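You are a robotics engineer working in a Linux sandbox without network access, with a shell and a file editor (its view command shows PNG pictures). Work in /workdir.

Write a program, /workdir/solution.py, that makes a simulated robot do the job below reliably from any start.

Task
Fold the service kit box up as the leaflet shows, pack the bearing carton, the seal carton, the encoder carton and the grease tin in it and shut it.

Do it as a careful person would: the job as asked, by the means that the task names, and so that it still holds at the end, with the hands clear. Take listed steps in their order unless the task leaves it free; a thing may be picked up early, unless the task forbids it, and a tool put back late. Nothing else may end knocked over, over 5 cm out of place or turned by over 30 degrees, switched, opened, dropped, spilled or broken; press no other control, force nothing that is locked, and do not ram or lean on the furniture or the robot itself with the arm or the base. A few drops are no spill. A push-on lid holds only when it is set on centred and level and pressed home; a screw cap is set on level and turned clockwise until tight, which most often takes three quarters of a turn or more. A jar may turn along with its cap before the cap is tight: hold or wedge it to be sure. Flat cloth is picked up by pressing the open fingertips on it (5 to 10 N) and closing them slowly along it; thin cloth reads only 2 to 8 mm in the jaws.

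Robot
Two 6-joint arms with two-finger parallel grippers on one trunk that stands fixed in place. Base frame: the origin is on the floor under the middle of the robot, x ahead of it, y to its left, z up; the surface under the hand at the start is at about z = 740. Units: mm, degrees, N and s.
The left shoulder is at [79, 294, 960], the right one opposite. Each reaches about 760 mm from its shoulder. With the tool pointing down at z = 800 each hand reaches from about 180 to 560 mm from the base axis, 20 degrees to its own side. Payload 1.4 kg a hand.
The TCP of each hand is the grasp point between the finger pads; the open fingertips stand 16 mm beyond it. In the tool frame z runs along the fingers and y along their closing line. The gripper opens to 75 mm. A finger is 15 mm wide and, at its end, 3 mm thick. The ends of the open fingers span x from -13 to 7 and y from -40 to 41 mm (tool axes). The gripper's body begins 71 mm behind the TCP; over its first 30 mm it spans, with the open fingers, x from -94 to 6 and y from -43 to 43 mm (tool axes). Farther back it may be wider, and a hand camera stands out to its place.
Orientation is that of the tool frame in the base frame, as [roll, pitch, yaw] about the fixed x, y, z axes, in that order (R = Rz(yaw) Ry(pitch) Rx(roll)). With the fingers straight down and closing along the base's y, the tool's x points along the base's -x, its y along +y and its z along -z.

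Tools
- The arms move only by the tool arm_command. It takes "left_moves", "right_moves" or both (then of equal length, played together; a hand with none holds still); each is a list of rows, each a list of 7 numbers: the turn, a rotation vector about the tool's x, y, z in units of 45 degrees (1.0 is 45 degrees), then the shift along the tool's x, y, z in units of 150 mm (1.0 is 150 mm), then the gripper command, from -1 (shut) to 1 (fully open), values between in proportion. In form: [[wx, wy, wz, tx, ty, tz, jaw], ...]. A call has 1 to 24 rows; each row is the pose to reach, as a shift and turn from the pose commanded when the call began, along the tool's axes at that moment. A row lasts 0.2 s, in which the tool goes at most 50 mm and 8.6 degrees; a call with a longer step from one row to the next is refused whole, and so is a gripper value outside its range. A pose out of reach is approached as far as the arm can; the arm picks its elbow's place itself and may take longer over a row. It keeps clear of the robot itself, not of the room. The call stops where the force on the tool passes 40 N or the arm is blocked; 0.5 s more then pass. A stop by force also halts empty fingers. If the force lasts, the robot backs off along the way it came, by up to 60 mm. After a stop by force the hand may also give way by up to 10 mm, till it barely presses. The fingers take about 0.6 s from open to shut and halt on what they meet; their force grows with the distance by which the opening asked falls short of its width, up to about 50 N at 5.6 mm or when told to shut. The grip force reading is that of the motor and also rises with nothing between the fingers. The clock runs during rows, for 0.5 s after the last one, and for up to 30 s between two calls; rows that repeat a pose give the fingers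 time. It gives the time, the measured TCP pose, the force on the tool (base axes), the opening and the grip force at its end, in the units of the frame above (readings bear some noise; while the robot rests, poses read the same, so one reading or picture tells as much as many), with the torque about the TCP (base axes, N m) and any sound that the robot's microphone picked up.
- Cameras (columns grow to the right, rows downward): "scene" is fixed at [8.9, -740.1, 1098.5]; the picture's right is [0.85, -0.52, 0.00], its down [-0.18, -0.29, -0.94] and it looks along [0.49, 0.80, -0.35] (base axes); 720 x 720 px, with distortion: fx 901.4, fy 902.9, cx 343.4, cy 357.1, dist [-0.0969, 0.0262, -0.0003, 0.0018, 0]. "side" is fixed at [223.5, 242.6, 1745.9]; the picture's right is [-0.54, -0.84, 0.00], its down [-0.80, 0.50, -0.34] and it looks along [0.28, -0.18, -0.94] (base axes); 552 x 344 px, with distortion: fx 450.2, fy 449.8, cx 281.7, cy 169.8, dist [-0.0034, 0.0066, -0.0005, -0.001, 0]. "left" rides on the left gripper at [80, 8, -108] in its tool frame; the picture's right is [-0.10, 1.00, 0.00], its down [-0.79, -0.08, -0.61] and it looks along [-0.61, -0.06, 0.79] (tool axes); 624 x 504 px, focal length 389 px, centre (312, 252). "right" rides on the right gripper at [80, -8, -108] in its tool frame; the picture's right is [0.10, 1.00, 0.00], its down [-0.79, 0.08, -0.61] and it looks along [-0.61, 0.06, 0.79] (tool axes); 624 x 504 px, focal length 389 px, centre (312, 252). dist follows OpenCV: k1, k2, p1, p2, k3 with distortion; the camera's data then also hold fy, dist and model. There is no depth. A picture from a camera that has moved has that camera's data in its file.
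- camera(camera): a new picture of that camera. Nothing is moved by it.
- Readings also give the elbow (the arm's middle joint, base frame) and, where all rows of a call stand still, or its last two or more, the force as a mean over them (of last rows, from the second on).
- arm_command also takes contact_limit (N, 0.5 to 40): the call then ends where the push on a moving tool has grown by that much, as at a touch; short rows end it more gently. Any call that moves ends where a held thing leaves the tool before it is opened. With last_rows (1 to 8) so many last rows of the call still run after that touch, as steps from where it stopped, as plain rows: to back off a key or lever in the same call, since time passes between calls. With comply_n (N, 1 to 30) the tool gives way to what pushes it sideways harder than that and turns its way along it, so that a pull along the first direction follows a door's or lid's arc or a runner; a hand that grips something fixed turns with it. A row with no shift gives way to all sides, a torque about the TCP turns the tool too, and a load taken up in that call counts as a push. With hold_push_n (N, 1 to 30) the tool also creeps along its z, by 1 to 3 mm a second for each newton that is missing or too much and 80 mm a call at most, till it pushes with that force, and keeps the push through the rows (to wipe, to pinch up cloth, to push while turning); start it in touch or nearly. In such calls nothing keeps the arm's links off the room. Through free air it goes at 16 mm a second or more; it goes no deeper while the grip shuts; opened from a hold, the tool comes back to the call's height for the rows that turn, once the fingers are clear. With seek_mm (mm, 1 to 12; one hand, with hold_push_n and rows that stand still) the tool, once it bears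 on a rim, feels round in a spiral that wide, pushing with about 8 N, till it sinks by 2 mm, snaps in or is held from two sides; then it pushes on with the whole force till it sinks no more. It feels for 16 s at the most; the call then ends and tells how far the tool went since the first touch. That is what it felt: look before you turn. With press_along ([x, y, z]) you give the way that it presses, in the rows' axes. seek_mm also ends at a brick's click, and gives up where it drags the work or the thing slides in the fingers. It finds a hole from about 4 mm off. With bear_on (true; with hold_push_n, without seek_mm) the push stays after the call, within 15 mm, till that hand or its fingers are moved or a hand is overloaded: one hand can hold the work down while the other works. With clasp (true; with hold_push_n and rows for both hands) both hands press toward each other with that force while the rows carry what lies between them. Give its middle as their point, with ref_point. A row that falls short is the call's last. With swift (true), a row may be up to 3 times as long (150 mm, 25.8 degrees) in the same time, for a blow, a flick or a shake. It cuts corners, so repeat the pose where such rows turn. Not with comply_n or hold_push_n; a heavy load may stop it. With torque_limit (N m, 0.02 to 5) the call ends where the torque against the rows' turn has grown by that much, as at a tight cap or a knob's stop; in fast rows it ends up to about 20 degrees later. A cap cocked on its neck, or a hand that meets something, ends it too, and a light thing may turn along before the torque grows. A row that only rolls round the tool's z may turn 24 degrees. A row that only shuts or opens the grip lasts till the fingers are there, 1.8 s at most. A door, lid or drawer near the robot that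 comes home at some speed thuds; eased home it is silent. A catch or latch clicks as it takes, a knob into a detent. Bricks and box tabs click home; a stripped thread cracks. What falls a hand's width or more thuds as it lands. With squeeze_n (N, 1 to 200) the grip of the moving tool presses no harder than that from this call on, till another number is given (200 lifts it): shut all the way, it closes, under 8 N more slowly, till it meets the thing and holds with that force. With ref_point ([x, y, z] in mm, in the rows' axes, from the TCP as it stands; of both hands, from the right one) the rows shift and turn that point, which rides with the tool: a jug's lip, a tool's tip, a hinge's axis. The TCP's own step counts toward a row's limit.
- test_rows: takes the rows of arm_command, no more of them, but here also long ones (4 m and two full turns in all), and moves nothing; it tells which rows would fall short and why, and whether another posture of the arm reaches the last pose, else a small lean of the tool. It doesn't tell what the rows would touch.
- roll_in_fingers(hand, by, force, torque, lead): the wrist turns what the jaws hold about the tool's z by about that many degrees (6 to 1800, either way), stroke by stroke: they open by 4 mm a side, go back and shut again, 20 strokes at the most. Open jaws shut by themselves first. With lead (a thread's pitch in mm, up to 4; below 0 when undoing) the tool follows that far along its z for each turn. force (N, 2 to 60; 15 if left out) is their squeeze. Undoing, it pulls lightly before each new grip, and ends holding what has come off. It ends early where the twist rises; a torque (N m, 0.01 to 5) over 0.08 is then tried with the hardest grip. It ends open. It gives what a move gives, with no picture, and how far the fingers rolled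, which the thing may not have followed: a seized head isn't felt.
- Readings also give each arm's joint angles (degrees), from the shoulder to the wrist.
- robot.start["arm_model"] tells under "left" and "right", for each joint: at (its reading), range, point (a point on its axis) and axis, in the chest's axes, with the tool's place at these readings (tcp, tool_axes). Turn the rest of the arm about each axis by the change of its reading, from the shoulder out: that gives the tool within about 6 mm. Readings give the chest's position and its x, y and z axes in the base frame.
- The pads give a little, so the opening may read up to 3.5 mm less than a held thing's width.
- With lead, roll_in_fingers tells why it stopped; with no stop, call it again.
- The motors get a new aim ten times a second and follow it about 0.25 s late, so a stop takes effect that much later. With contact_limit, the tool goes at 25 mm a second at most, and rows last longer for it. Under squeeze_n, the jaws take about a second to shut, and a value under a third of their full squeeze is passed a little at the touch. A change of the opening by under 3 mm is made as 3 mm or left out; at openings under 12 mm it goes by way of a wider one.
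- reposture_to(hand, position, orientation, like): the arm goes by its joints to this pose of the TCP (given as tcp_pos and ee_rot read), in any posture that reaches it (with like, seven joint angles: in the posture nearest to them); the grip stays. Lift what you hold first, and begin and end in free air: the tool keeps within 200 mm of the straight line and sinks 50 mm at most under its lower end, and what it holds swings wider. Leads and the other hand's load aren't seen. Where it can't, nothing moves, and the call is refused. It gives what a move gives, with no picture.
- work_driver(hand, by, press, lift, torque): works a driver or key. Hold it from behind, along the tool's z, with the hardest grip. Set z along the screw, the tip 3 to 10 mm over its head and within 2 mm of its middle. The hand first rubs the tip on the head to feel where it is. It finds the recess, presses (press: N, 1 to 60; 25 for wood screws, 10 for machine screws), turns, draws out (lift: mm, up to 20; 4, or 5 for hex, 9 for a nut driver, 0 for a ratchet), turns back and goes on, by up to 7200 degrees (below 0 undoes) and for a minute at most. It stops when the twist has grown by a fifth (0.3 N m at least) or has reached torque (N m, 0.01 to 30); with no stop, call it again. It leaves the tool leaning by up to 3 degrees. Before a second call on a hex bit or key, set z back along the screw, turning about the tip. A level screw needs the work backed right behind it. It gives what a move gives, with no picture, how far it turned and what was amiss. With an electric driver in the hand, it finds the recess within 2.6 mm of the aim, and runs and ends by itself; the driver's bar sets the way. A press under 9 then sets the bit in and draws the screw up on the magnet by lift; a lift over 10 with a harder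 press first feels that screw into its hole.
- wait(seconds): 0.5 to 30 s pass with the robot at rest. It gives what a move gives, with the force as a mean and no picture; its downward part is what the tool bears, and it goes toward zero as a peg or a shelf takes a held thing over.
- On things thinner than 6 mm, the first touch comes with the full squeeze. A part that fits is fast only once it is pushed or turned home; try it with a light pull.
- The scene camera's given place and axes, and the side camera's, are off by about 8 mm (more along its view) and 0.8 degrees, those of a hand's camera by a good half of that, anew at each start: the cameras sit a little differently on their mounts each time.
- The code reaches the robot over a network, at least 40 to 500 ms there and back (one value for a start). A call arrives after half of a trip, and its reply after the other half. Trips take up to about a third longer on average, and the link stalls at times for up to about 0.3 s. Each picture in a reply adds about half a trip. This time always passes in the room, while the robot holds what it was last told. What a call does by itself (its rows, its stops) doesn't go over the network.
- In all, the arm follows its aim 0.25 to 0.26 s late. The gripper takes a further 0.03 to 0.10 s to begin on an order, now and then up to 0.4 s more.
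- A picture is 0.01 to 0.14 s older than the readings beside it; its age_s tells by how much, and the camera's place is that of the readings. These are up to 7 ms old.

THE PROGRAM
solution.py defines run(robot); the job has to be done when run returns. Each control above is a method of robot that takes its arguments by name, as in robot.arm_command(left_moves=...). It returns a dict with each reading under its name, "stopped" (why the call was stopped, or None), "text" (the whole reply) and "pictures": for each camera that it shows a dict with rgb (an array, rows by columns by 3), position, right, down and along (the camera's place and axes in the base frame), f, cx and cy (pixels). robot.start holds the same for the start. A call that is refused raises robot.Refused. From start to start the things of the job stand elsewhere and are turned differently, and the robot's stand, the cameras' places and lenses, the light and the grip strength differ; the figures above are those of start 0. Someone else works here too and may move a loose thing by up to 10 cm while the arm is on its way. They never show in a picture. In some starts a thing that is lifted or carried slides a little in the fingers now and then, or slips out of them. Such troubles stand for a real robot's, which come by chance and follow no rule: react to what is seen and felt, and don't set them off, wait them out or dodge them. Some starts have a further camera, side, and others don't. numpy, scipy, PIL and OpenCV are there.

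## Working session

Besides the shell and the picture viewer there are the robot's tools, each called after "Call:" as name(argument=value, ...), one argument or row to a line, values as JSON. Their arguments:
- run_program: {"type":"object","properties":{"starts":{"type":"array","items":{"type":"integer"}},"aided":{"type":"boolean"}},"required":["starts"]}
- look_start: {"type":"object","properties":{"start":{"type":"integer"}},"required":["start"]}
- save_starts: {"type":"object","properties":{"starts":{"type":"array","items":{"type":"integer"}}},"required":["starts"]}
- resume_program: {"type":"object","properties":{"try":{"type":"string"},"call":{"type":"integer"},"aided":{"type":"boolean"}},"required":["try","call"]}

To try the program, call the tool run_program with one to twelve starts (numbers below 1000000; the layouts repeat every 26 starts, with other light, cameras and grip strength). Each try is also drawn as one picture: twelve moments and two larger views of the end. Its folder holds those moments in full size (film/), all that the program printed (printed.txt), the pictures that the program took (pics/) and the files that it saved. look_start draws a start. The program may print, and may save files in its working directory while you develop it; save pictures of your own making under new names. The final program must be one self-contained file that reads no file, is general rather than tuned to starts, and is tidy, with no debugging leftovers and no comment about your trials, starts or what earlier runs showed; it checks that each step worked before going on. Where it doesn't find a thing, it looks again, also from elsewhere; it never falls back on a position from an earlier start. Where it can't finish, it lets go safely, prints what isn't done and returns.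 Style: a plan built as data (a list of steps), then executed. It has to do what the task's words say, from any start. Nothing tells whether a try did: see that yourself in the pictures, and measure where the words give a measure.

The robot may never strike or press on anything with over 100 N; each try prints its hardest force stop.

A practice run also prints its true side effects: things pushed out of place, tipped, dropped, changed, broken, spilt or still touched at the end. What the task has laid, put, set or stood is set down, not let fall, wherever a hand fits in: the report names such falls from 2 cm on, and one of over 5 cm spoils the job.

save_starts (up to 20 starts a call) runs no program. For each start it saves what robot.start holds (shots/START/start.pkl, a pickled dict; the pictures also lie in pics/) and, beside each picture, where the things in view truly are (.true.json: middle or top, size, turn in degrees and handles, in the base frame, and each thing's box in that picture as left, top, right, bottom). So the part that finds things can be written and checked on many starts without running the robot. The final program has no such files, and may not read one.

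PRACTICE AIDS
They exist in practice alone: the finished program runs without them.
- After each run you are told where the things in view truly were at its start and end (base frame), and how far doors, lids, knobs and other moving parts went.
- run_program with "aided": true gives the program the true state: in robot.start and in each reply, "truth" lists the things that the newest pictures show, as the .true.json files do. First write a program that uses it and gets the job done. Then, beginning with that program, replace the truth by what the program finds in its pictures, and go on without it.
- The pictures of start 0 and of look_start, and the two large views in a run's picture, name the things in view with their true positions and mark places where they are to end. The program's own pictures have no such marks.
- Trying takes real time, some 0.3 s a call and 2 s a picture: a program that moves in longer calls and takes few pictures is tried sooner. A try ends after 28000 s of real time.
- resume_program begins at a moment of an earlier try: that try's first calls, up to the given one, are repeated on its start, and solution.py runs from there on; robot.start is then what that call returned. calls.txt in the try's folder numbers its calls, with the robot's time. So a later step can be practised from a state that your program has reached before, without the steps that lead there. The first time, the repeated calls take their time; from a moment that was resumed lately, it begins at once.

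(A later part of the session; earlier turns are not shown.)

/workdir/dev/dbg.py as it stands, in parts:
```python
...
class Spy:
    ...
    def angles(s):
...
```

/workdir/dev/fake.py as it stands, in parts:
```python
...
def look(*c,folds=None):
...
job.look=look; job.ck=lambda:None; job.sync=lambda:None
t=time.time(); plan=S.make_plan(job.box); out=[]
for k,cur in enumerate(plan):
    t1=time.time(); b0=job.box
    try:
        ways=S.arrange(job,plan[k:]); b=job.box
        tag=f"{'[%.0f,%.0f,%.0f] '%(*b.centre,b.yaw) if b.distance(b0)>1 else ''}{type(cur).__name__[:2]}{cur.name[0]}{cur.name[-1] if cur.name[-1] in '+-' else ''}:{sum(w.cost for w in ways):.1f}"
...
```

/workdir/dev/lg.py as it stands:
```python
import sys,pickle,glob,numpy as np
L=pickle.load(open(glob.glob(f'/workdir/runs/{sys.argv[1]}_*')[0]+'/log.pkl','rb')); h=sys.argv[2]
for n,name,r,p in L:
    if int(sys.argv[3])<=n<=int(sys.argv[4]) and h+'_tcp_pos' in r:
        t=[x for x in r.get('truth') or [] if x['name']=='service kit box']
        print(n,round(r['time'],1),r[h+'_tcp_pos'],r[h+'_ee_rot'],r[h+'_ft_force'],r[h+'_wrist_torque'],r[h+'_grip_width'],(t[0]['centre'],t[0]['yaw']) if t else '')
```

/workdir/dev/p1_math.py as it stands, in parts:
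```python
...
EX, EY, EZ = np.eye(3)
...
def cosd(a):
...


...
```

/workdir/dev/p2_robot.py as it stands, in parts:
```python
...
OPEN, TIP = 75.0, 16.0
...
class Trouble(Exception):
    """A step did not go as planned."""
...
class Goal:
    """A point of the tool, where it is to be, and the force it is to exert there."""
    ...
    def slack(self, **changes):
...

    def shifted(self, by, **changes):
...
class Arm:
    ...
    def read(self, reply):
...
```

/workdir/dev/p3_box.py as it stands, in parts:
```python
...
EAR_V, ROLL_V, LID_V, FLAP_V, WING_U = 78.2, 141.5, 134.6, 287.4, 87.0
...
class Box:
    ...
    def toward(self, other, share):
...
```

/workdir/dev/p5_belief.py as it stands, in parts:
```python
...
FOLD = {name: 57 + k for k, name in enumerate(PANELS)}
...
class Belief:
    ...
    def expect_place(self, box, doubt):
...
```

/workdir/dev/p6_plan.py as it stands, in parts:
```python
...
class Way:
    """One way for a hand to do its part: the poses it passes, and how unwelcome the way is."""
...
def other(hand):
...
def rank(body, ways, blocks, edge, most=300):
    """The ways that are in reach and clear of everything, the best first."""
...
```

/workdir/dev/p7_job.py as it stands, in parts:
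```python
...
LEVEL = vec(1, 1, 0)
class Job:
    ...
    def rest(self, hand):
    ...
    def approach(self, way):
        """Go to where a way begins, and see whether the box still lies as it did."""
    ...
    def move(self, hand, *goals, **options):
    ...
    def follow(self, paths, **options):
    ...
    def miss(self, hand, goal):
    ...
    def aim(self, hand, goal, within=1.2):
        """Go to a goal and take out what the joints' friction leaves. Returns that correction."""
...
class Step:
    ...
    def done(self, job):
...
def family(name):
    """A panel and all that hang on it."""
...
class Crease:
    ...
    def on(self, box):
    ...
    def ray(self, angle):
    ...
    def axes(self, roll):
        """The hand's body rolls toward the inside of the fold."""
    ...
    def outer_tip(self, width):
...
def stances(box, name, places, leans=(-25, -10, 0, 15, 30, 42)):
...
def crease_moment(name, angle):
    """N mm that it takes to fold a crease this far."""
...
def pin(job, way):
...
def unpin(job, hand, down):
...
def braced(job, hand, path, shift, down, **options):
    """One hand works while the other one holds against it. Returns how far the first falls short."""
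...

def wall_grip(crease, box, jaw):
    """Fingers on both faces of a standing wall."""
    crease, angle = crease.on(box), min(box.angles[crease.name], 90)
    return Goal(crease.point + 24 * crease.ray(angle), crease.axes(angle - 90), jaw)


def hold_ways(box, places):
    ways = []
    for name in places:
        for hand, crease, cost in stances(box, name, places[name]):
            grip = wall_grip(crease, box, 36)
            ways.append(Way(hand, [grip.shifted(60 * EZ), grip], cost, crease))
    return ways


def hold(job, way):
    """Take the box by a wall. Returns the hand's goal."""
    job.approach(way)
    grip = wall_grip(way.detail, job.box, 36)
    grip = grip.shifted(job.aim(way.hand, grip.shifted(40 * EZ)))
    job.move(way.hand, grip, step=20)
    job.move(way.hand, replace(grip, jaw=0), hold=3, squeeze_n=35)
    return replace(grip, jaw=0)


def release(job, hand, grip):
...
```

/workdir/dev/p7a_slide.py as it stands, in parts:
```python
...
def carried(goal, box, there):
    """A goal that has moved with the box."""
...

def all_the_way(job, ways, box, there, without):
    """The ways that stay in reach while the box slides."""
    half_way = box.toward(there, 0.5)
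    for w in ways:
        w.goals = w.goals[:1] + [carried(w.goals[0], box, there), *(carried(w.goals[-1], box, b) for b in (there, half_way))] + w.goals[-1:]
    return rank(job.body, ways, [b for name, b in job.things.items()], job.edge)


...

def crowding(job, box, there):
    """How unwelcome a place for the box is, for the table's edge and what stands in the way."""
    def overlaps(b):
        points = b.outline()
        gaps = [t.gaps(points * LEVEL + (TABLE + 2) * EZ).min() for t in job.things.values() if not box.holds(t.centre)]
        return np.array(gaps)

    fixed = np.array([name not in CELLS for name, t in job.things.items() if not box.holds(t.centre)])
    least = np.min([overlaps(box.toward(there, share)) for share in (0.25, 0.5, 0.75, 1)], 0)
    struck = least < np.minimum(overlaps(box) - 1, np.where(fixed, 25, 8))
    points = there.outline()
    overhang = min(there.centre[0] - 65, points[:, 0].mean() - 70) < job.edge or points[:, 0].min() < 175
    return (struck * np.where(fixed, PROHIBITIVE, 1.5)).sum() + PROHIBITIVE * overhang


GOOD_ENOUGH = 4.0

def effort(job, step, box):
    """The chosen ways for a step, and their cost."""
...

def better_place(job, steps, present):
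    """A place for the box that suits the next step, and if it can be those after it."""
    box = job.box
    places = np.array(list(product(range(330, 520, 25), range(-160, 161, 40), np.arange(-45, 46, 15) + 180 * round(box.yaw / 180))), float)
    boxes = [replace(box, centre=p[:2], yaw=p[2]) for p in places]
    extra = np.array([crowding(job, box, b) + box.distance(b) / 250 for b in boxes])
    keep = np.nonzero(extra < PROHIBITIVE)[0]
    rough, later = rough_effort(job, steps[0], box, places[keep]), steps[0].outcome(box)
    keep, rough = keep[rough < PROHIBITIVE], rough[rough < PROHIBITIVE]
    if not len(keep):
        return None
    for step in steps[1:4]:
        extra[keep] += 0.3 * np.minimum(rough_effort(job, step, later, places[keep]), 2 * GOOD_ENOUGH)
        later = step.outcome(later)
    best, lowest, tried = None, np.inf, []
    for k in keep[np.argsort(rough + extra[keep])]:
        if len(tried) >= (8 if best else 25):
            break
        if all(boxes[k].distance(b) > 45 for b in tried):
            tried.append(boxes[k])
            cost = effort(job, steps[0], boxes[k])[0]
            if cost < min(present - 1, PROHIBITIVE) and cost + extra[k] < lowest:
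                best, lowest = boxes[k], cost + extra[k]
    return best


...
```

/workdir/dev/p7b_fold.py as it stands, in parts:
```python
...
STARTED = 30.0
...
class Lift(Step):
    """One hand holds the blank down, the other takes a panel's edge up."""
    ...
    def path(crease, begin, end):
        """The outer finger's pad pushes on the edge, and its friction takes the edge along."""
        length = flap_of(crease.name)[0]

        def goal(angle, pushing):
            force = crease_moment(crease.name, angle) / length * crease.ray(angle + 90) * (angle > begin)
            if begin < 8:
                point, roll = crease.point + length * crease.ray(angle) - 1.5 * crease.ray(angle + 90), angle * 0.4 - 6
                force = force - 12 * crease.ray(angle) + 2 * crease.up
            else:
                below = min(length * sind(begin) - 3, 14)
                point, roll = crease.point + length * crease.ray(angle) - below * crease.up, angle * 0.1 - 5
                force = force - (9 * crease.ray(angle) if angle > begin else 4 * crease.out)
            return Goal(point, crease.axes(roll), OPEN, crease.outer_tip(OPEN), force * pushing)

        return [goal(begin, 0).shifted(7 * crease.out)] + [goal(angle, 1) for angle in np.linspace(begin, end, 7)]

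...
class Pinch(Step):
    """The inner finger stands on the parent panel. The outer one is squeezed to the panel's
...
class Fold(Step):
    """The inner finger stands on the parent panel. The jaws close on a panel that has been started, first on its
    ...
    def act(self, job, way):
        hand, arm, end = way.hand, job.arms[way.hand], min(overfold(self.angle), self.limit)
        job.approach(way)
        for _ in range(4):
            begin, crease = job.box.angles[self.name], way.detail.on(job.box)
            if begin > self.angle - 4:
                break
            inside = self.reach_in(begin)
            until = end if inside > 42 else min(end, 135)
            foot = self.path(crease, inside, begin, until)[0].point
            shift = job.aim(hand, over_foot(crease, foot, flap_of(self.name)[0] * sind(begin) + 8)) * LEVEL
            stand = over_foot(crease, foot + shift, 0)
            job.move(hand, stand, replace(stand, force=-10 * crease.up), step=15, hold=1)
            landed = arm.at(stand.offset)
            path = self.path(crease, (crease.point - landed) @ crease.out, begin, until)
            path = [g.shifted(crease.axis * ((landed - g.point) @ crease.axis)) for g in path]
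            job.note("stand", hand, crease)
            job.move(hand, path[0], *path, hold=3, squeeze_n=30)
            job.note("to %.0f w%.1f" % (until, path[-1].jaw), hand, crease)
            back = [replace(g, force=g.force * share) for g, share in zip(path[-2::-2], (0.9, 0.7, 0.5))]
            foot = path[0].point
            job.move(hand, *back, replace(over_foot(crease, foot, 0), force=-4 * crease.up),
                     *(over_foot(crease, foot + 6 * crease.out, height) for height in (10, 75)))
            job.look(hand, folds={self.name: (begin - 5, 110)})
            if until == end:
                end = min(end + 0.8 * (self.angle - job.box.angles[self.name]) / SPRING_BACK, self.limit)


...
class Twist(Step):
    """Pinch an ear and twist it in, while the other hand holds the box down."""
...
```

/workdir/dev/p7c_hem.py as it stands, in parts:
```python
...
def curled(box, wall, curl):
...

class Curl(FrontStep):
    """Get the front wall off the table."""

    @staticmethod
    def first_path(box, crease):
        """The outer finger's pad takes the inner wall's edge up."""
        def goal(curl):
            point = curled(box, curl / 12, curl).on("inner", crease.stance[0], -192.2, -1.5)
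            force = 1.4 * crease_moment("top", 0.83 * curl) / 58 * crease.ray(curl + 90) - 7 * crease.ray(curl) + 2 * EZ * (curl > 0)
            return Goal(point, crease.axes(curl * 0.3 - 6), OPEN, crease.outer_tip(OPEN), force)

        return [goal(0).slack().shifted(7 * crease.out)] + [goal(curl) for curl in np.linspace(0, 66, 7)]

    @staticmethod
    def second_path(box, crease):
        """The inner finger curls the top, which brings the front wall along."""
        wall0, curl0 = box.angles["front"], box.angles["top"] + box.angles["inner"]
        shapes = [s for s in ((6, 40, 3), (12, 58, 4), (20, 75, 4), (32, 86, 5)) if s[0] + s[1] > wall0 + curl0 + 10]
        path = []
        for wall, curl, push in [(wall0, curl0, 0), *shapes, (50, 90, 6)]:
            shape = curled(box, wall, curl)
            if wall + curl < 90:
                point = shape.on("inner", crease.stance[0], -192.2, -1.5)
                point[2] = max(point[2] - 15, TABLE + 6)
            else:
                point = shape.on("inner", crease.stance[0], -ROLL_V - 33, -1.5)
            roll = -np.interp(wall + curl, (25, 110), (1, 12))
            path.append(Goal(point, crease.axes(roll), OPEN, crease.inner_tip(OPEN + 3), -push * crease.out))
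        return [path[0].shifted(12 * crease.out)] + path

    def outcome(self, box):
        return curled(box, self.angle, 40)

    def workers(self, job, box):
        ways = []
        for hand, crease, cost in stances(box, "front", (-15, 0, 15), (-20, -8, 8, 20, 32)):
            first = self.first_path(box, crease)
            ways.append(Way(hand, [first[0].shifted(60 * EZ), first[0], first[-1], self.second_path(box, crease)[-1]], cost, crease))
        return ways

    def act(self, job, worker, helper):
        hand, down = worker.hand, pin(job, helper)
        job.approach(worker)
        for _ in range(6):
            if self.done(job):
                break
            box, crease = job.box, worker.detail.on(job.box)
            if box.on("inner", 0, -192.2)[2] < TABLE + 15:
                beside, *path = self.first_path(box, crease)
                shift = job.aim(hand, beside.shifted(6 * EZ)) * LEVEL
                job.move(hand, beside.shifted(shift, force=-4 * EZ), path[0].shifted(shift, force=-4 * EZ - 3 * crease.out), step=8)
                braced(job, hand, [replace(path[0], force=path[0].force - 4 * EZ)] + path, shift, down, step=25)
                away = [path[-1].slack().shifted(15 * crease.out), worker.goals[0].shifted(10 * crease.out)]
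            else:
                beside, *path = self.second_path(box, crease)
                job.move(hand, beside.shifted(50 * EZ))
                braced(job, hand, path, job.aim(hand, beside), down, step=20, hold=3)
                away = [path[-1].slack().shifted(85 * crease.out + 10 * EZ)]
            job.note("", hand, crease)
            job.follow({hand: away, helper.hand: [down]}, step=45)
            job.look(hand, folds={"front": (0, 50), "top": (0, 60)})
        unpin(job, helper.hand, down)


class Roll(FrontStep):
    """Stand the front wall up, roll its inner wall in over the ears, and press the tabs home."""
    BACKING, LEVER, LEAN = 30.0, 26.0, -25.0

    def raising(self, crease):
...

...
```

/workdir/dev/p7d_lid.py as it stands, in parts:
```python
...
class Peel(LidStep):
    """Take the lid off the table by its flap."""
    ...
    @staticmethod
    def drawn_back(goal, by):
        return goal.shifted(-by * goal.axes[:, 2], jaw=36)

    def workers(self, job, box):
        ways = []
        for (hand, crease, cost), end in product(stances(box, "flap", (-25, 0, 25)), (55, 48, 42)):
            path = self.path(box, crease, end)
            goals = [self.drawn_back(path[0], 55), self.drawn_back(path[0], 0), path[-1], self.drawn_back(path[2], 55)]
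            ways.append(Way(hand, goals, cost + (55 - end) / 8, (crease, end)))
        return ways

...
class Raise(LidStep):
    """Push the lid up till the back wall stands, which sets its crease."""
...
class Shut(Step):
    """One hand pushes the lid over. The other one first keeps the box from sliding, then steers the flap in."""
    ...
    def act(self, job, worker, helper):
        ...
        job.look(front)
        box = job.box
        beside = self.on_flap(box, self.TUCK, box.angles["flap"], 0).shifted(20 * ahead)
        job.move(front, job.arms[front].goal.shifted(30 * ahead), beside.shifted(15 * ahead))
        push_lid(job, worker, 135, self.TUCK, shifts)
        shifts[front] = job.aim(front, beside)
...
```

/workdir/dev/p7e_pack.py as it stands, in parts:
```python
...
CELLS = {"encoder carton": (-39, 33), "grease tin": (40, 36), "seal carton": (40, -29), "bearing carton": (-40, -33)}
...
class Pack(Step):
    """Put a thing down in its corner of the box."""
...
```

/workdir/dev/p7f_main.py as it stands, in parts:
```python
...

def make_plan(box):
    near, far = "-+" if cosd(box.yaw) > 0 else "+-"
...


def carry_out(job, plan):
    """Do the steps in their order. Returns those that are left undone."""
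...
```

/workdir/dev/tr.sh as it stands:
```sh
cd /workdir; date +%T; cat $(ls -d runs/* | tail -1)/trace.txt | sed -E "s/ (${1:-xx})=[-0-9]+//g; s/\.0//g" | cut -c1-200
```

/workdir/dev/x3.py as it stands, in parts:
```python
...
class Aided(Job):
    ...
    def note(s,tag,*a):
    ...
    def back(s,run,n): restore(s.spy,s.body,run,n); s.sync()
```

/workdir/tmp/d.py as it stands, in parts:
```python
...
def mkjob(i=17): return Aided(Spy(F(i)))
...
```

```bash
cd /workdir; bash dev/tr.sh 'lfe|rfe|lbe|rbe|ls|rs' | cut -c1-170 | tail -n +121; cat runs/077_start17/printed.txt; python3 dev/lg.py 077 left 6 13;  python3 dev/lg.py 077 right 6 13; grep -n "def hem_start" -A14 old/p7c_hem.py
```

```text
264     out (65,54) in (-7,75) ph-16 w75 S0 [-2, -2, 1] 21mm 5° | [1, 3, 16] fw=8 wt=63 iw=3 [367, -39, 741] -29
266 look fw=6 wt=45 box [367, -39, 741] -29 0 t=585/525
267 == curl front [('right', (-15, 1, -8), 2.1), ('left', (-15, 20), 1.6)]
269 look fw=6 wt=45 box [367, -39, 741] -29 0 t=588/528
272 look fw=6 wt=45 box [367, -39, 741] -29 0 t=592/530
277     out (56,62) in (-15,84) ph-17 w75 S0 [0, 0, 0] 18mm 5° | [0, 4, 16] fw=4 wt=45 [367, -39, 741] -29
279 look fw=4 wt=45 box [367, -39, 741] -29 0 t=601/535
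284     out (55,61) in (-17,83) ph-18 w75 S0 [0, -1, 0] 16mm 5° | [2, 4, 15] fw=4 wt=45 [367, -39, 741] -29
286 look fw=4 wt=45 box [367, -39, 741] -29 0 t=610/540
291     out (56,61) in (-16,83) ph-17 w75 S0 [-1, -2, 0] 16mm 4° | [1, 4, 15] fw=4 wt=45 [367, -39, 741] -29
293 look fw=4 wt=45 box [367, -39, 741] -29 0 t=619/545
298     out (57,61) in (-14,84) ph-17 w75 S0 [-2, -1, 0] 17mm 5° | [1, 4, 15] fw=4 wt=45 [367, -39, 741] -29
300 look fw=4 wt=45 box [367, -39, 741] -29 0 t=628/550
305     out (56,59) in (-15,81) ph-17 w75 S0 [-1, 0, 0] 18mm 4° | [1, 4, 16] fw=5 wt=46 [367, -39, 741] -29
307 look fw=5 wt=46 box [367, -39, 741] -29 0 t=636/554
312     out (58,60) in (-14,82) ph-17 w75 S0 [0, -1, 1] 16mm 4° | [1, 4, 14] fw=5 wt=46 [367, -39, 741] -29
314 look fw=5 wt=46 box [367, -39, 741] -29 0 t=645/559
315 == curl front [('right', (-15, 1, -8), 2.1), ('left', (-15, 20), 1.6)]
317 look fw=5 wt=46 box [367, -39, 741] -29 0 t=650/563
320 look fw=5 wt=46 box [367, -39, 741] -29 0 t=654/565
325     out (59,63) in (-13,85) ph-17 w75 S0 [0, 0, 0] 16mm 5° | [1, 2, 15] fw=5 wt=46 [367, -39, 741] -29
327 look fw=5 wt=46 box [367, -39, 741] -29 0 t=662/570
332     out (63,58) in (-9,78) ph-16 w75 S0 [-1, -1, 0] 19mm 5° | [-1, 3, 16] fw=10 wt=65 iw=3 [368, -39, 741] -29
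334 look fw=8 wt=46 box [368, -39, 741] -29 0 t=671/575
339     out (56,62) in (-16,84) ph-17 w75 S0 [-1, -2, 0] 15mm 5° | [0, 5, 16] fw=5 wt=46 [368, -39, 741] -29
341 look fw=5 wt=46 box [368, -39, 741] -29 0 t=680/580
346     out (58,62) in (-14,84) ph-17 w75 S0 [-1, -1, 0] 14mm 5° | [-1, 4, 16] fw=6 wt=46 [368, -39, 741] -29
348 look fw=6 wt=46 box [368, -39, 741] -29 0 t=688/584
353     out (57,63) in (-14,85) ph-17 w75 S0 [-1, 0, 0] 16mm 5° | [0, 4, 14] fw=6 wt=46 [368, -40, 741] -29
355 look fw=6 wt=46 box [368, -40, 741] -29 0 t=697/589
360     out (59,61) in (-13,83) ph-17 w75 S0 [0, 0, 0] 14mm 4° | [0, 4, 16] fw=6 wt=46 [368, -40, 741] -29
362 look fw=6 wt=46 box [368, -40, 741] -29 0 t=705/594
7 41.0 [385.2, 158.3, 760.0] [-176.8, 15.8, -141.5] [1.4, -0.3, 9.8] [-0.19, -0.15, 0.0] 74.9 ([391.0, -77.0, 741.0], 0.0)
8 42.7 [399.6, 165.2, 760.3] [-178.6, 10.2, -157.4] [-7.6, 0.9, 15.4] [-0.38, -0.13, -0.13] 74.6 ([391.0, -77.0, 741.0], 0.0)
9 44.9 [416.8, 167.3, 758.6] [179.1, -2.4, -173.2] [-11.0, 1.2, 17.1] [-0.47, 0.15, -0.32] 74.6 ([391.0, -77.0, 741.0], 0.0)
10 46.3 [438.9, 164.1, 757.1] [-179.7, -6.4, 175.6] [-10.1, 4.0, 17.5] [-0.46, 0.39, -0.34] 74.6 ([392.0, -77.0, 741.0], -2.0)
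11 47.6 [469.0, 152.6, 756.0] [-178.0, -4.9, 169.8] [-11.3, 6.4, 15.3] [-0.41, 0.38, -0.42] 74.9 ([393.0, -78.0, 742.0], -7.0)
12 48.4 [470.3, 152.1, 756.3] [-178.0, -4.6, 169.8] [-4.6, 3.8, 18.0] [-0.5, 0.34, -0.41] 74.6 ([393.0, -78.0, 741.0], -7.0)
13 50.9 [461.2, 153.7, 836.4] [-176.3, 19.0, 173.1] [0.2, 0.2, -2.7] [-0.02, -0.07, -0.05] 74.9 ([393.0, -78.0, 742.0], -7.0)
7 41.0 [439.5, -119.3, 757.2] [-179.5, 15.6, -143.0] [-0.7, 0.5, 10.8] [0.03, 0.09, 0.06] 74.9 ([391.0, -77.0, 741.0], 0.0)
8 42.7 [430.6, -118.0, 757.0] [-179.6, 17.3, -156.2] [3.7, 0.9, 7.1] [0.16, 0.08, 0.16] 74.2 ([391.0, -77.0, 741.0], 0.0)
9 44.9 [418.4, -115.4, 756.4] [-179.4, 19.1, -170.9] [6.4, -0.1, 6.9] [0.32, 0.06, 0.08] 74.2 ([391.0, -77.0, 741.0], 0.0)
10 46.3 [403.8, -113.3, 757.3] [-178.1, 21.4, 178.5] [5.1, -0.3, 4.6] [-0.04, -0.09, 0.09] 74.9 ([392.0, -77.0, 741.0], -2.0)
11 47.6 [388.8, -106.3, 757.7] [-177.7, 21.8, 171.4] [4.7, -0.8, 4.4] [0.05, -0.16, -0.05] 74.9 ([393.0, -78.0, 742.0], -7.0)
12 48.4 [386.1, -105.5, 757.9] [-177.7, 21.9, 171.3] [7.5, -0.5, 4.7] [-0.06, -0.09, 0.06] 74.9 ([393.0, -78.0, 741.0], -7.0)
13 50.9 [386.5, -107.0, 830.6] [-177.9, 16.7, 172.5] [1.2, 0.4, -2.1] [0.01, -0.06, -0.03] 74.9 ([393.0, -78.0, 742.0], -7.0)
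12:def hem_start(box, crease):
13-    """The outer finger's pad takes the inner wall's edge off the table."""
14-    def goal(curl):
15-        point = curled(box, curl / 12, curl).on("inner", crease.stance[0], -192.2, -1.5)
16-        force = 1.4 * crease_moment("top", 0.83 * curl) / 58 * crease.ray(curl + 90) - 7 * crease.ray(curl) + 2 * EZ * (curl > 0)
17-        return Goal(point, crease.axes(curl * 0.3 - 6), OPEN, crease.outer_tip(OPEN), force)
18-
19-    return [goal(0).slack().shifted(7 * crease.out)] + [goal(curl) for curl in np.linspace(0, 66, 7)]
20-
21-
22-def hem_curl(box, crease):
23-    """The inner finger curls the top, which brings the front wall off the table."""
24-    wall0, curl0 = box.angles["front"], box.angles["top"] + box.angles["inner"]
25-    shapes = [(6, 40, 3), (12, 58, 4), (20, 75, 4), (32, 86, 5), (50, 90, 6)]
26-    path = []
```

View /workdir/runs/077_start17/film.png

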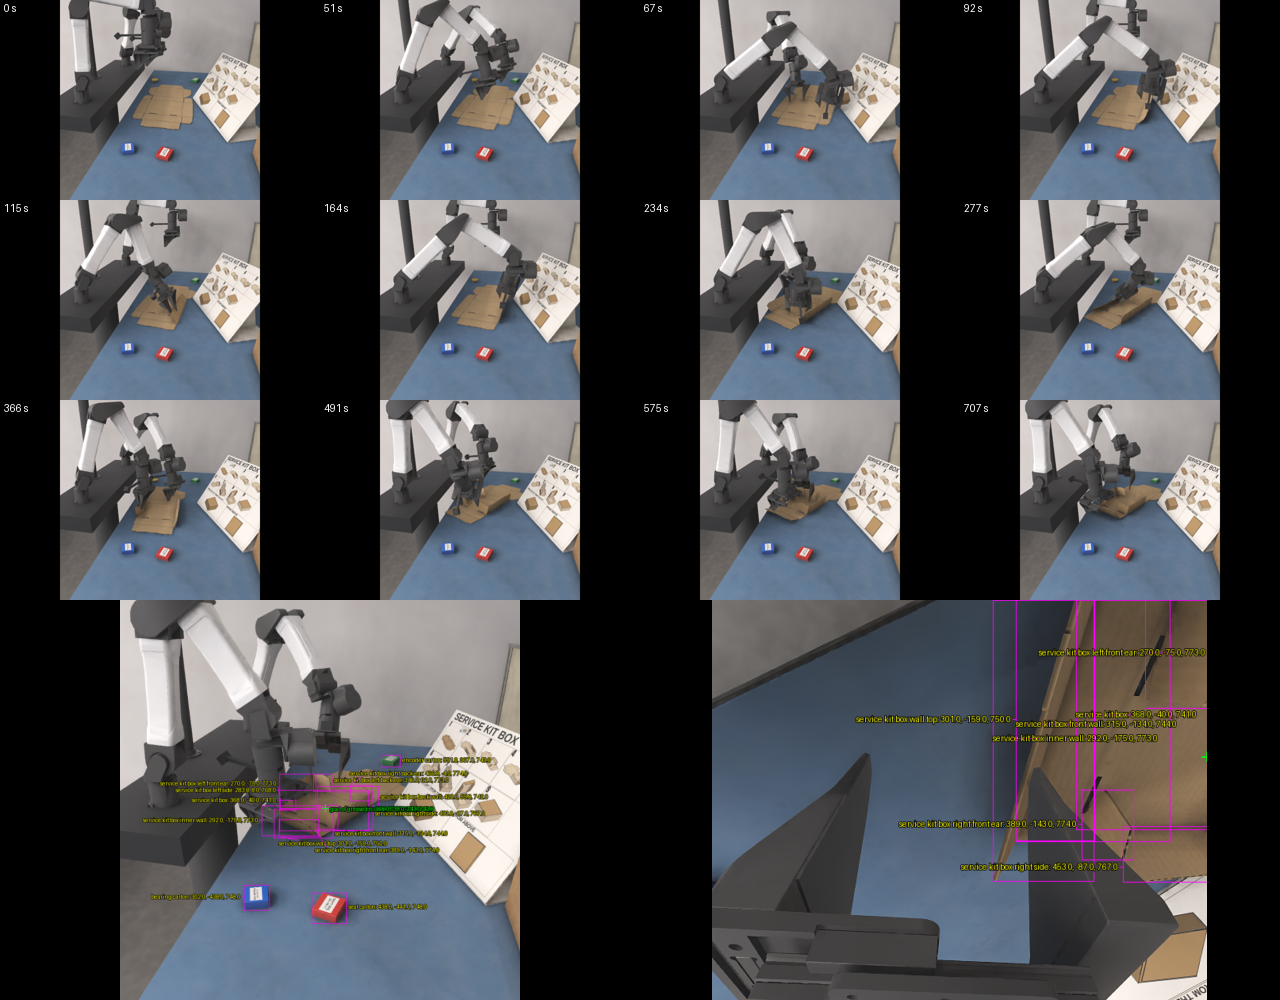

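```bash
cd /workdir; python3 - <<'EOF'
def sub(p,a,b,new):
    s=open(p).read(); i=s.index(a); j=s.index(b,i) if b else len(s); open(p,'w').write(s[:i]+new+s[j:])
def rep(p,a,b):
    s=open(p).read(); assert a in s,a; open(p,'w').write(s.replace(a,b))
sub('dev/p7a_slide.py','def all_the_way','def crowding','''HANDLES = {"side+": (-35, 0, 35), "side-": (-35, 0, 35), "wing+": (225,), "wing-": (225,), "flap": (0,)}


def slide(job, goal):
    """Take the box by a panel that stands up, and slide it to a place or a part of the way."""
    box = job.box
    walls = {n: places for n, places in HANDLES.items() if box.angles[n] > 55 and ("side" in n or box.angles["back"] < 5)}
    grips = job.plan(hold_ways(box, walls), box, walls) if walls else []
    for share in (1, 0.6, 0.3):
        there = box.toward(goal, share)
        later = lambda w: [carried(g, box, b) for g in w.goals for b in (box.toward(there, 0.5), there)]
        ways = [replace(w, goals=w.goals + later(w), cost=w.cost + 2 * ("side" not in w.detail.name)) for w in grips]
        ways = rank(job.body, ways, list(job.things.values()), job.edge)
        if ways:
            break
    else:
        raise Trouble("the box cannot be slid")
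    way, hand = ways[0], ways[0].hand
    job.note("slide", hand, way.detail.name, way.detail.stance, "%.1f" % way.cost)
    job.rest(other(hand))
    hold(job, way)
    end = wall_grip(way.detail, there, 0, UPRIGHT).shifted(-job.miss(hand, wall_grip(way.detail, job.box, 0, UPRIGHT)))
    job.move(hand, end, step=15, turn=3)
    release(job, hand, end.shifted(job.aim(hand, end, 2.5)))
    job.belief.expect_place(there, 10)
    job.look(hand)


''')
p='dev/p7_job.py'
sub(p,'def wall_grip','def hold_ways','''UPRIGHT = 12.0


def wall_grip(crease, box, jaw, beyond=0.0):
    """Fingers on both faces of a standing wall. They hold it up to `beyond` degrees nearer to upright."""
    crease, angle = crease.on(box), min(box.angles[crease.name] + beyond, 90)
    return Goal(crease.point + 24 * crease.ray(angle), crease.axes(angle - 90), jaw)


''')
rep(p,'wall_grip(crease, box, 36)','wall_grip(crease, box, 36, UPRIGHT)')
rep(p,'wall_grip(way.detail, job.box, 36)','wall_grip(way.detail, job.box, 36, UPRIGHT)')
p='dev/p7b_fold.py'
rep(p,'shifted(7 * crease.out)] + [goal(angle','shifted(11 * crease.out)] + [goal(angle')
rep(p,'''            if until == end:
''','''            if until == self.limit and self.done(job):
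                break
            if until == end:
''')
p='dev/p7c_hem.py'
sub(p,'class Curl','class Roll','''class Curl(FrontStep):
    """The outer finger's pad pushes on the inner wall's edge and takes it off the table."""

    @staticmethod
    def path(box, crease):
        def goal(curl):
            point = curled(box, curl / 12, curl).on("inner", crease.stance[0], -192.2, -1.5)
            force = 1.4 * crease_moment("top", 0.83 * curl) / 58 * crease.ray(curl + 90) - 8 * crease.ray(curl) + 2 * EZ * (curl > 0)
            return Goal(point, crease.axes(curl * 0.3 - 6), OPEN, crease.outer_tip(OPEN), force)

        return [goal(0).slack().shifted(11 * crease.out)] + [goal(curl) for curl in np.linspace(0, 72, 7)]

    def touched(self):
        return family("front")

    def workers(self, job, box):
        ways = []
        for hand, crease, cost in stances(box, "front", (-15, 0, 15), (-20, -8, 8, 20, 32)):
            path = self.path(box, crease)
            ways.append(Way(hand, [path[0].shifted(60 * EZ), *path[:2], path[-1]], cost, crease))
        return ways

    def act(self, job, worker, helper):
        hand, down = worker.hand, pin(job, helper)
        job.approach(worker)
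        for _ in range(4):
            if self.done(job):
                break
            crease = worker.detail.on(job.box)
            beside, *path = self.path(job.box, crease)
            shift = job.aim(hand, beside.shifted(6 * EZ)) * LEVEL
            job.move(hand, beside.shifted(shift, force=-4 * EZ), path[0].shifted(shift, force=-4 * EZ - 3 * crease.out), step=8)
            for part in ([replace(path[0], force=path[0].force - 4 * EZ)] + path[:4], path[4:], path[-1:], path[-1:]):
                shift = shift + 0.8 * np.clip(braced(job, hand, part, shift, down, step=25), -20, 20)
                job.note("", hand, crease)
            job.follow({hand: [path[-1].slack().shifted(15 * crease.out), worker.goals[0].shifted(15 * crease.out + 15 * EZ)],
                        helper.hand: [down]}, step=45)
            job.look(hand, folds={"front": (0, 20), "top": (0, 60)})
        unpin(job, helper.hand, down)


class Hoist(FrontStep):
    """Take the inner wall by its faces, curl it over, and draw the front wall up by it."""

    @staticmethod
    def path(box, crease):
        def goal(wall, curl):
            point = curled(box, wall, curl).on("inner", crease.stance[0], -ROLL_V - 30)
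            return Goal(point, crease.axes(max(wall + curl - 90, -58)), 0)

        first = box.angles["front"], box.angles["top"] + box.angles["inner"]
        return [goal(*shape) for shape in (first, (10, 60), (8, 80), (6, 102), (25, 85), (45, 68), (62, 56), (45, 50), (30, 46))]

    def outcome(self, box):
        return curled(box, self.angle, 46)

    def workers(self, job, box):
        ways = []
        for hand, crease, cost in stances(box, "front", (-15, 0, 15), (-20, -8, 8, 20, 32)):
            path = self.path(box, crease)
            goals = [drawn_back(path[0], 60), drawn_back(path[0], 0), path[3], path[6], drawn_back(path[-1], 45)]
            ways.append(Way(hand, goals, cost, crease))
        return ways

    def act(self, job, worker, helper):
        hand, down = worker.hand, pin(job, helper)
        job.approach(worker)
        path = self.path(job.box, worker.detail.on(job.box))
        shift = job.aim(hand, drawn_back(path[0], 35))
        job.move(hand, drawn_back(path[0], 0).shifted(shift), step=20)
        job.move(hand, path[0].shifted(shift), hold=3, squeeze_n=40)
        for part in (path[1:4], path[3:4], path[4:7], path[6:7]):
            shift = shift + 0.8 * np.clip(braced(job, hand, part, shift, down), -20, 20)
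            job.note("", hand, worker.detail)
        job.move(hand, *path[7:], *(drawn_back(path[-1], by) for by in (0, 0, 45)))
        job.look(hand, folds={"front": (0, 50), "top": (20, 60)})
        unpin(job, helper.hand, down)


''')
p='dev/p7d_lid.py'
sub(p,'''    @staticmethod
    def drawn_back''','    def workers','')
rep(p,'self.drawn_back','drawn_back')
rep('dev/p7_job.py','def hold_ways','''def drawn_back(goal, by):
    return goal.shifted(-by * goal.axes[:, 2], jaw=36)


def hold_ways''')
p='dev/p7f_main.py'
sub(p,'def make_plan','def carry_out','''def make_plan(job):
    """The steps in the leaflet's order, but that the lid's wings and flap are creased while it lies flat.
    If no side is in easy reach, one of these comes first: the blank is then slid by it."""
    near, far = "-+" if cosd(job.box.yaw) > 0 else "+-"
    sides = [[Lift("side" + mark, 35, STARTED), Fold("side" + mark, 79, 68, limit=142)] for mark in (near, far)]
    rims = [[Pinch(name, 35, STARTED), Fold(name, angle, least)]
            for name, angle, least in (("wing" + far, 92, 85), ("wing" + near, 92, 85), ("flap", 66, 56))]
    ease = {steps[0].name: sum(effort(job, step, job.box)[0] for step in steps) for steps in sides + rims}
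    easiest = lambda steps: ease[steps[0].name]
    sides.sort(key=easiest)
    plan = list(min(rims, key=easiest)) if easiest(sides[0]) > 2 * GOOD_ENOUGH else []
    plan += sides[0] + sides[1]
    plan += [Twist(f"{end} ear{mark}", 91, 82) for end in ("front", "back") for mark in (near, far)]
    plan += [Curl("top", 32, 22), Hoist("front", 28, 18), Roll("inner", 100, 90)]
    plan += sum(rims, []) + [Peel("back", 15, 9), Raise("back", 35, 27)]
    return plan + [Pack(name) for name in CELLS] + [Shut("lid", 90)]


''')
rep('dev/p7a_slide.py','''    job, steps, present):''' if 0 else '''    box = job.box
    places =''','''    box = job.box
    if all(box.angles[name] < 55 for name in HANDLES):
        return None
    places =''')
rep('dev/p7a_slide.py','GOOD_ENOUGH = 4.0','GOOD_ENOUGH = 4.5')
rep('dev/fake.py','plan=S.make_plan(job.box)','plan=S.make_plan(job)')
rep('dev/fake.py','    t1=time.time(); b0=job.box\n','    t1=time.time(); b0=job.box\n    if cur.done(job): continue\n')
EOF
cat > tmp/body.txt <<'EOF'
job.back('077',219)
plan=make_plan(job)
carry_out(job,plan[[str(s) for s in plan].index('curl top'):])
EOF
bash dev/mk.sh < tmp/body.txt; cat > tmp/prof.py <<'EOF'
from d import *
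import cProfile,pstats
job=mkjob(17)
pr=cProfile.Profile(); pr.enable()
plan=make_plan(job); job.belief.x[FOLD['side+']]=79
print([str(s) for s in plan][:5])
better_place(job,[Lift('side-',35,30)]+plan[3:],7)
pr.disable(); pstats.Stats(pr).sort_stats('cumtime').print_stats(28)
EOF
cd tmp; OMP_NUM_THREADS=1 python3 prof.py | cut -c1-150 | grep -v '^$' | sed 's#/workdir/##'
```

```text
['lift side+', 'fold side+', 'lift side-', 'fold side-', 'twist front ear-']
         4318493 function calls (4318483 primitive calls) in 30.191 seconds
   Ordered by: cumulative time
   List reduced from 234 to 28 due to restriction <28>
   ncalls  tottime  percall  cumtime  percall filename:lineno(function)
        1    0.016    0.016   21.051   21.051 solution.py:1263(better_place)
       18    0.014    0.001   13.508    0.750 solution.py:1245(effort)
       18    0.001    0.000   13.493    0.750 solution.py:1045(choose)
        4    0.000    0.000   12.289    3.072 solution.py:1254(rough_effort)
      122    0.051    0.000   11.088    0.091 solution.py:809(strain)
       14    0.113    0.008   11.082    0.792 solution.py:841(strain_elsewhere)
        1    0.000    0.000    9.155    9.155 solution.py:1972(make_plan)
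     19/9    0.000    0.000    9.155    1.017 {built-in method builtins.sum}
       15    0.002    0.000    9.155    0.610 solution.py:1979(<genexpr>)
   153642    6.484    0.000    7.655    0.000 solution.py:32(rot)
      568    3.032    0.005    7.471    0.013 solution.py:78(chain)
      244    0.317    0.001    7.017    0.029 solution.py:253(joints_for)
        6    0.114    0.019    5.738    0.956 solution.py:854(best_pair)
     1320    4.950    0.004    5.614    0.004 solution.py:159(ball_gaps)
      244    0.200    0.001    4.825    0.020 solution.py:125(joint_torques)
      504    0.042    0.000    4.370    0.009 solution.py:1227(crowding)
      244    0.003    0.000    3.657    0.015 solution.py:97(forward)
     2520    0.174    0.000    3.627    0.001 solution.py:1229(overlaps)
       11    0.029    0.003    2.951    0.268 solution.py:1343(workers)
     3024    0.860    0.000    2.566    0.001 solution.py:444(outline)
     4704    0.657    0.000    2.544    0.001 solution.py:448(frames)
     2640    0.042    0.000    2.438    0.001 solution.py:1325(path)
    21120    0.390    0.000    2.284    0.000 solution.py:1330(goal)
        6    0.023    0.004    1.788    0.298 solution.py:1454(workers)
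       24    0.012    0.001    1.738    0.072 solution.py:928(plan)
       24    0.025    0.001    1.703    0.071 solution.py:821(rank)
     1728    0.006    0.000    1.453    0.001 solution.py:1457(<genexpr>)
     1152    0.318    0.000    1.430    0.001 solution.py:1437(path)
```

Call:
resume_program(
  try="077_start17",
  call=219,
  aided=true,
)

```text
start 17: the program ran to its end; ended at 941 s after 186 calls; force stops 0; side effects: none; picture: runs/078_start17/film.png
truly, at the start (base frame, mm): service kit box middle [391.0, -77.0, 741.0], turned 0.0 degrees; bearing carton middle [302.0, -438.0, 748.0], turned 109.0 degrees; service kit box inside top [391.0, -75.0, 743.0], turned 0.0 degrees; seal carton middle [438.0, -441.0, 748.0], turned -105.0 degrees; encoder carton middle [551.0, 367.0, 749.0], turned 67.0 degrees; grease tin middle [265.0, 311.0, 749.0], turned 45.0 degrees; service kit box left back ear middle [273.0, 31.0, 741.0], turned to 0.0 degrees (shut 90.0, open 0.0); service kit box left lid wing middle [284.0, 138.0, 741.0], turned to 0.0 degrees (shut 90.0, open 0.0); service kit box back wall middle [391.0, 31.0, 741.0], turned to -0.0 degrees (shut 90.0, open 0.0); service kit box left side middle [272.0, -76.0, 741.0], turned to 0.0 degrees (shut 90.0, open 0.0); service kit box lid middle [391.0, 134.0, 741.0], turned to 0.0 degrees (shut 90.0, open 0.0); service kit box left front ear middle [272.0, -184.0, 741.0], turned to -0.0 degrees (shut 90.0, open 0.0); service kit box front wall middle [390.0, -185.0, 741.0], turned to -0.0 degrees (shut 90.0, open 0.0); service kit box wall top middle [390.0, -215.0, 741.0], turned to -0.0 degrees (shut 90.0, open 0.0); service kit box inner wall middle [390.0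, -244.0, 741.0], turned to -0.0 degrees (shut 90.0, open 0.0); service kit box lid flap middle [391.0, 233.0, 741.0], turned to 0.0 degrees (shut 90.0, open 0.0)
truly, at the end (base frame, mm): service kit box middle [391.0, -71.0, 741.0], turned 15.0 degrees; bearing carton middle [302.0, -438.0, 748.0], turned 109.0 degrees; service kit box inside top [391.0, -69.0, 743.0], turned 15.0 degrees; seal carton middle [438.0, -441.0, 748.0], turned -105.0 degrees; encoder carton middle [551.0, 367.0, 749.0], turned 67.0 degrees; grease tin middle [265.0, 311.0, 749.0], turned 45.0 degrees; service kit box left front ear middle [346.0, -166.0, 773.0], turned to 85.9 degrees (shut 90.0, open 0.0); service kit box inner wall middle [423.0, -192.0, 790.0], turned to 64.1 degrees (shut 90.0, open 0.0); service kit box wall top middle [425.0, -200.0, 763.0], turned to 28.1 degrees (shut 90.0, open 0.0); service kit box front wall middle [418.0, -174.0, 751.0], turned to 21.3 degrees (shut 90.0, open 0.0); service kit box left side middle [298.0, -95.0, 768.0], turned to 79.7 degrees (shut 90.0, open 0.0); service kit box right front ear middle [479.0, -131.0, 774.0], turned to 84.9 degrees (shut 90.0, open 0.0); service kit box right side middle [485.0, -46.0, 767.0], turned to 76.8 degrees (shut 90.0, open 0.0); service kit box right back ear middle [437.0, 27.0, 774.0], turned to 81.5 degrees (shut 90.0, open 0.0); service kit box left back ear middle [306.0, -12.0, 773.0], turned to 88.2 degrees (shut 90.0, open 0.0); service kit box back wall middle [363.0, 34.0, 741.0], turned to 0.0 degrees (shut 90.0, open 0.0)
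truly, parts that move: service kit box left back ear turns from 90 (shut) to 0 (open) degrees: 0 at the start, -7.2 to 156.7 on the way, 88.2 at the end; service kit box left lid wing turns from 90 (shut) to 0 (open) degrees: 0 at the start, 0 to 0.4 on the way, 0.3 at the end; service kit box back wall turns from 90 (shut) to 0 (open) degrees: -0 at the start, -4.4 to 2.2 on the way, 0 at the end; service kit box left side turns from 90 (shut) to 0 (open) degrees: 0 at the start, 0 to 139.9 on the way, 79.7 at the end; service kit box lid turns from 90 (shut) to 0 (open) degrees: 0 at the start, -0.2 to 3.3 on the way, -0.1 at the end; service kit box left front ear turns from 90 (shut) to 0 (open) degrees: -0 at the start, -7.1 to 156.5 on the way, 85.9 at the end; service kit box front wall turns from 90 (shut) to 0 (open) degrees: -0 at the start, -1.2 to 79.7 on the way, 21.3 at the end; service kit box wall top turns from 90 (shut) to 0 (open) degrees: -0 at the start, -0.4 to 90 on the way, 28.1 at the end
```

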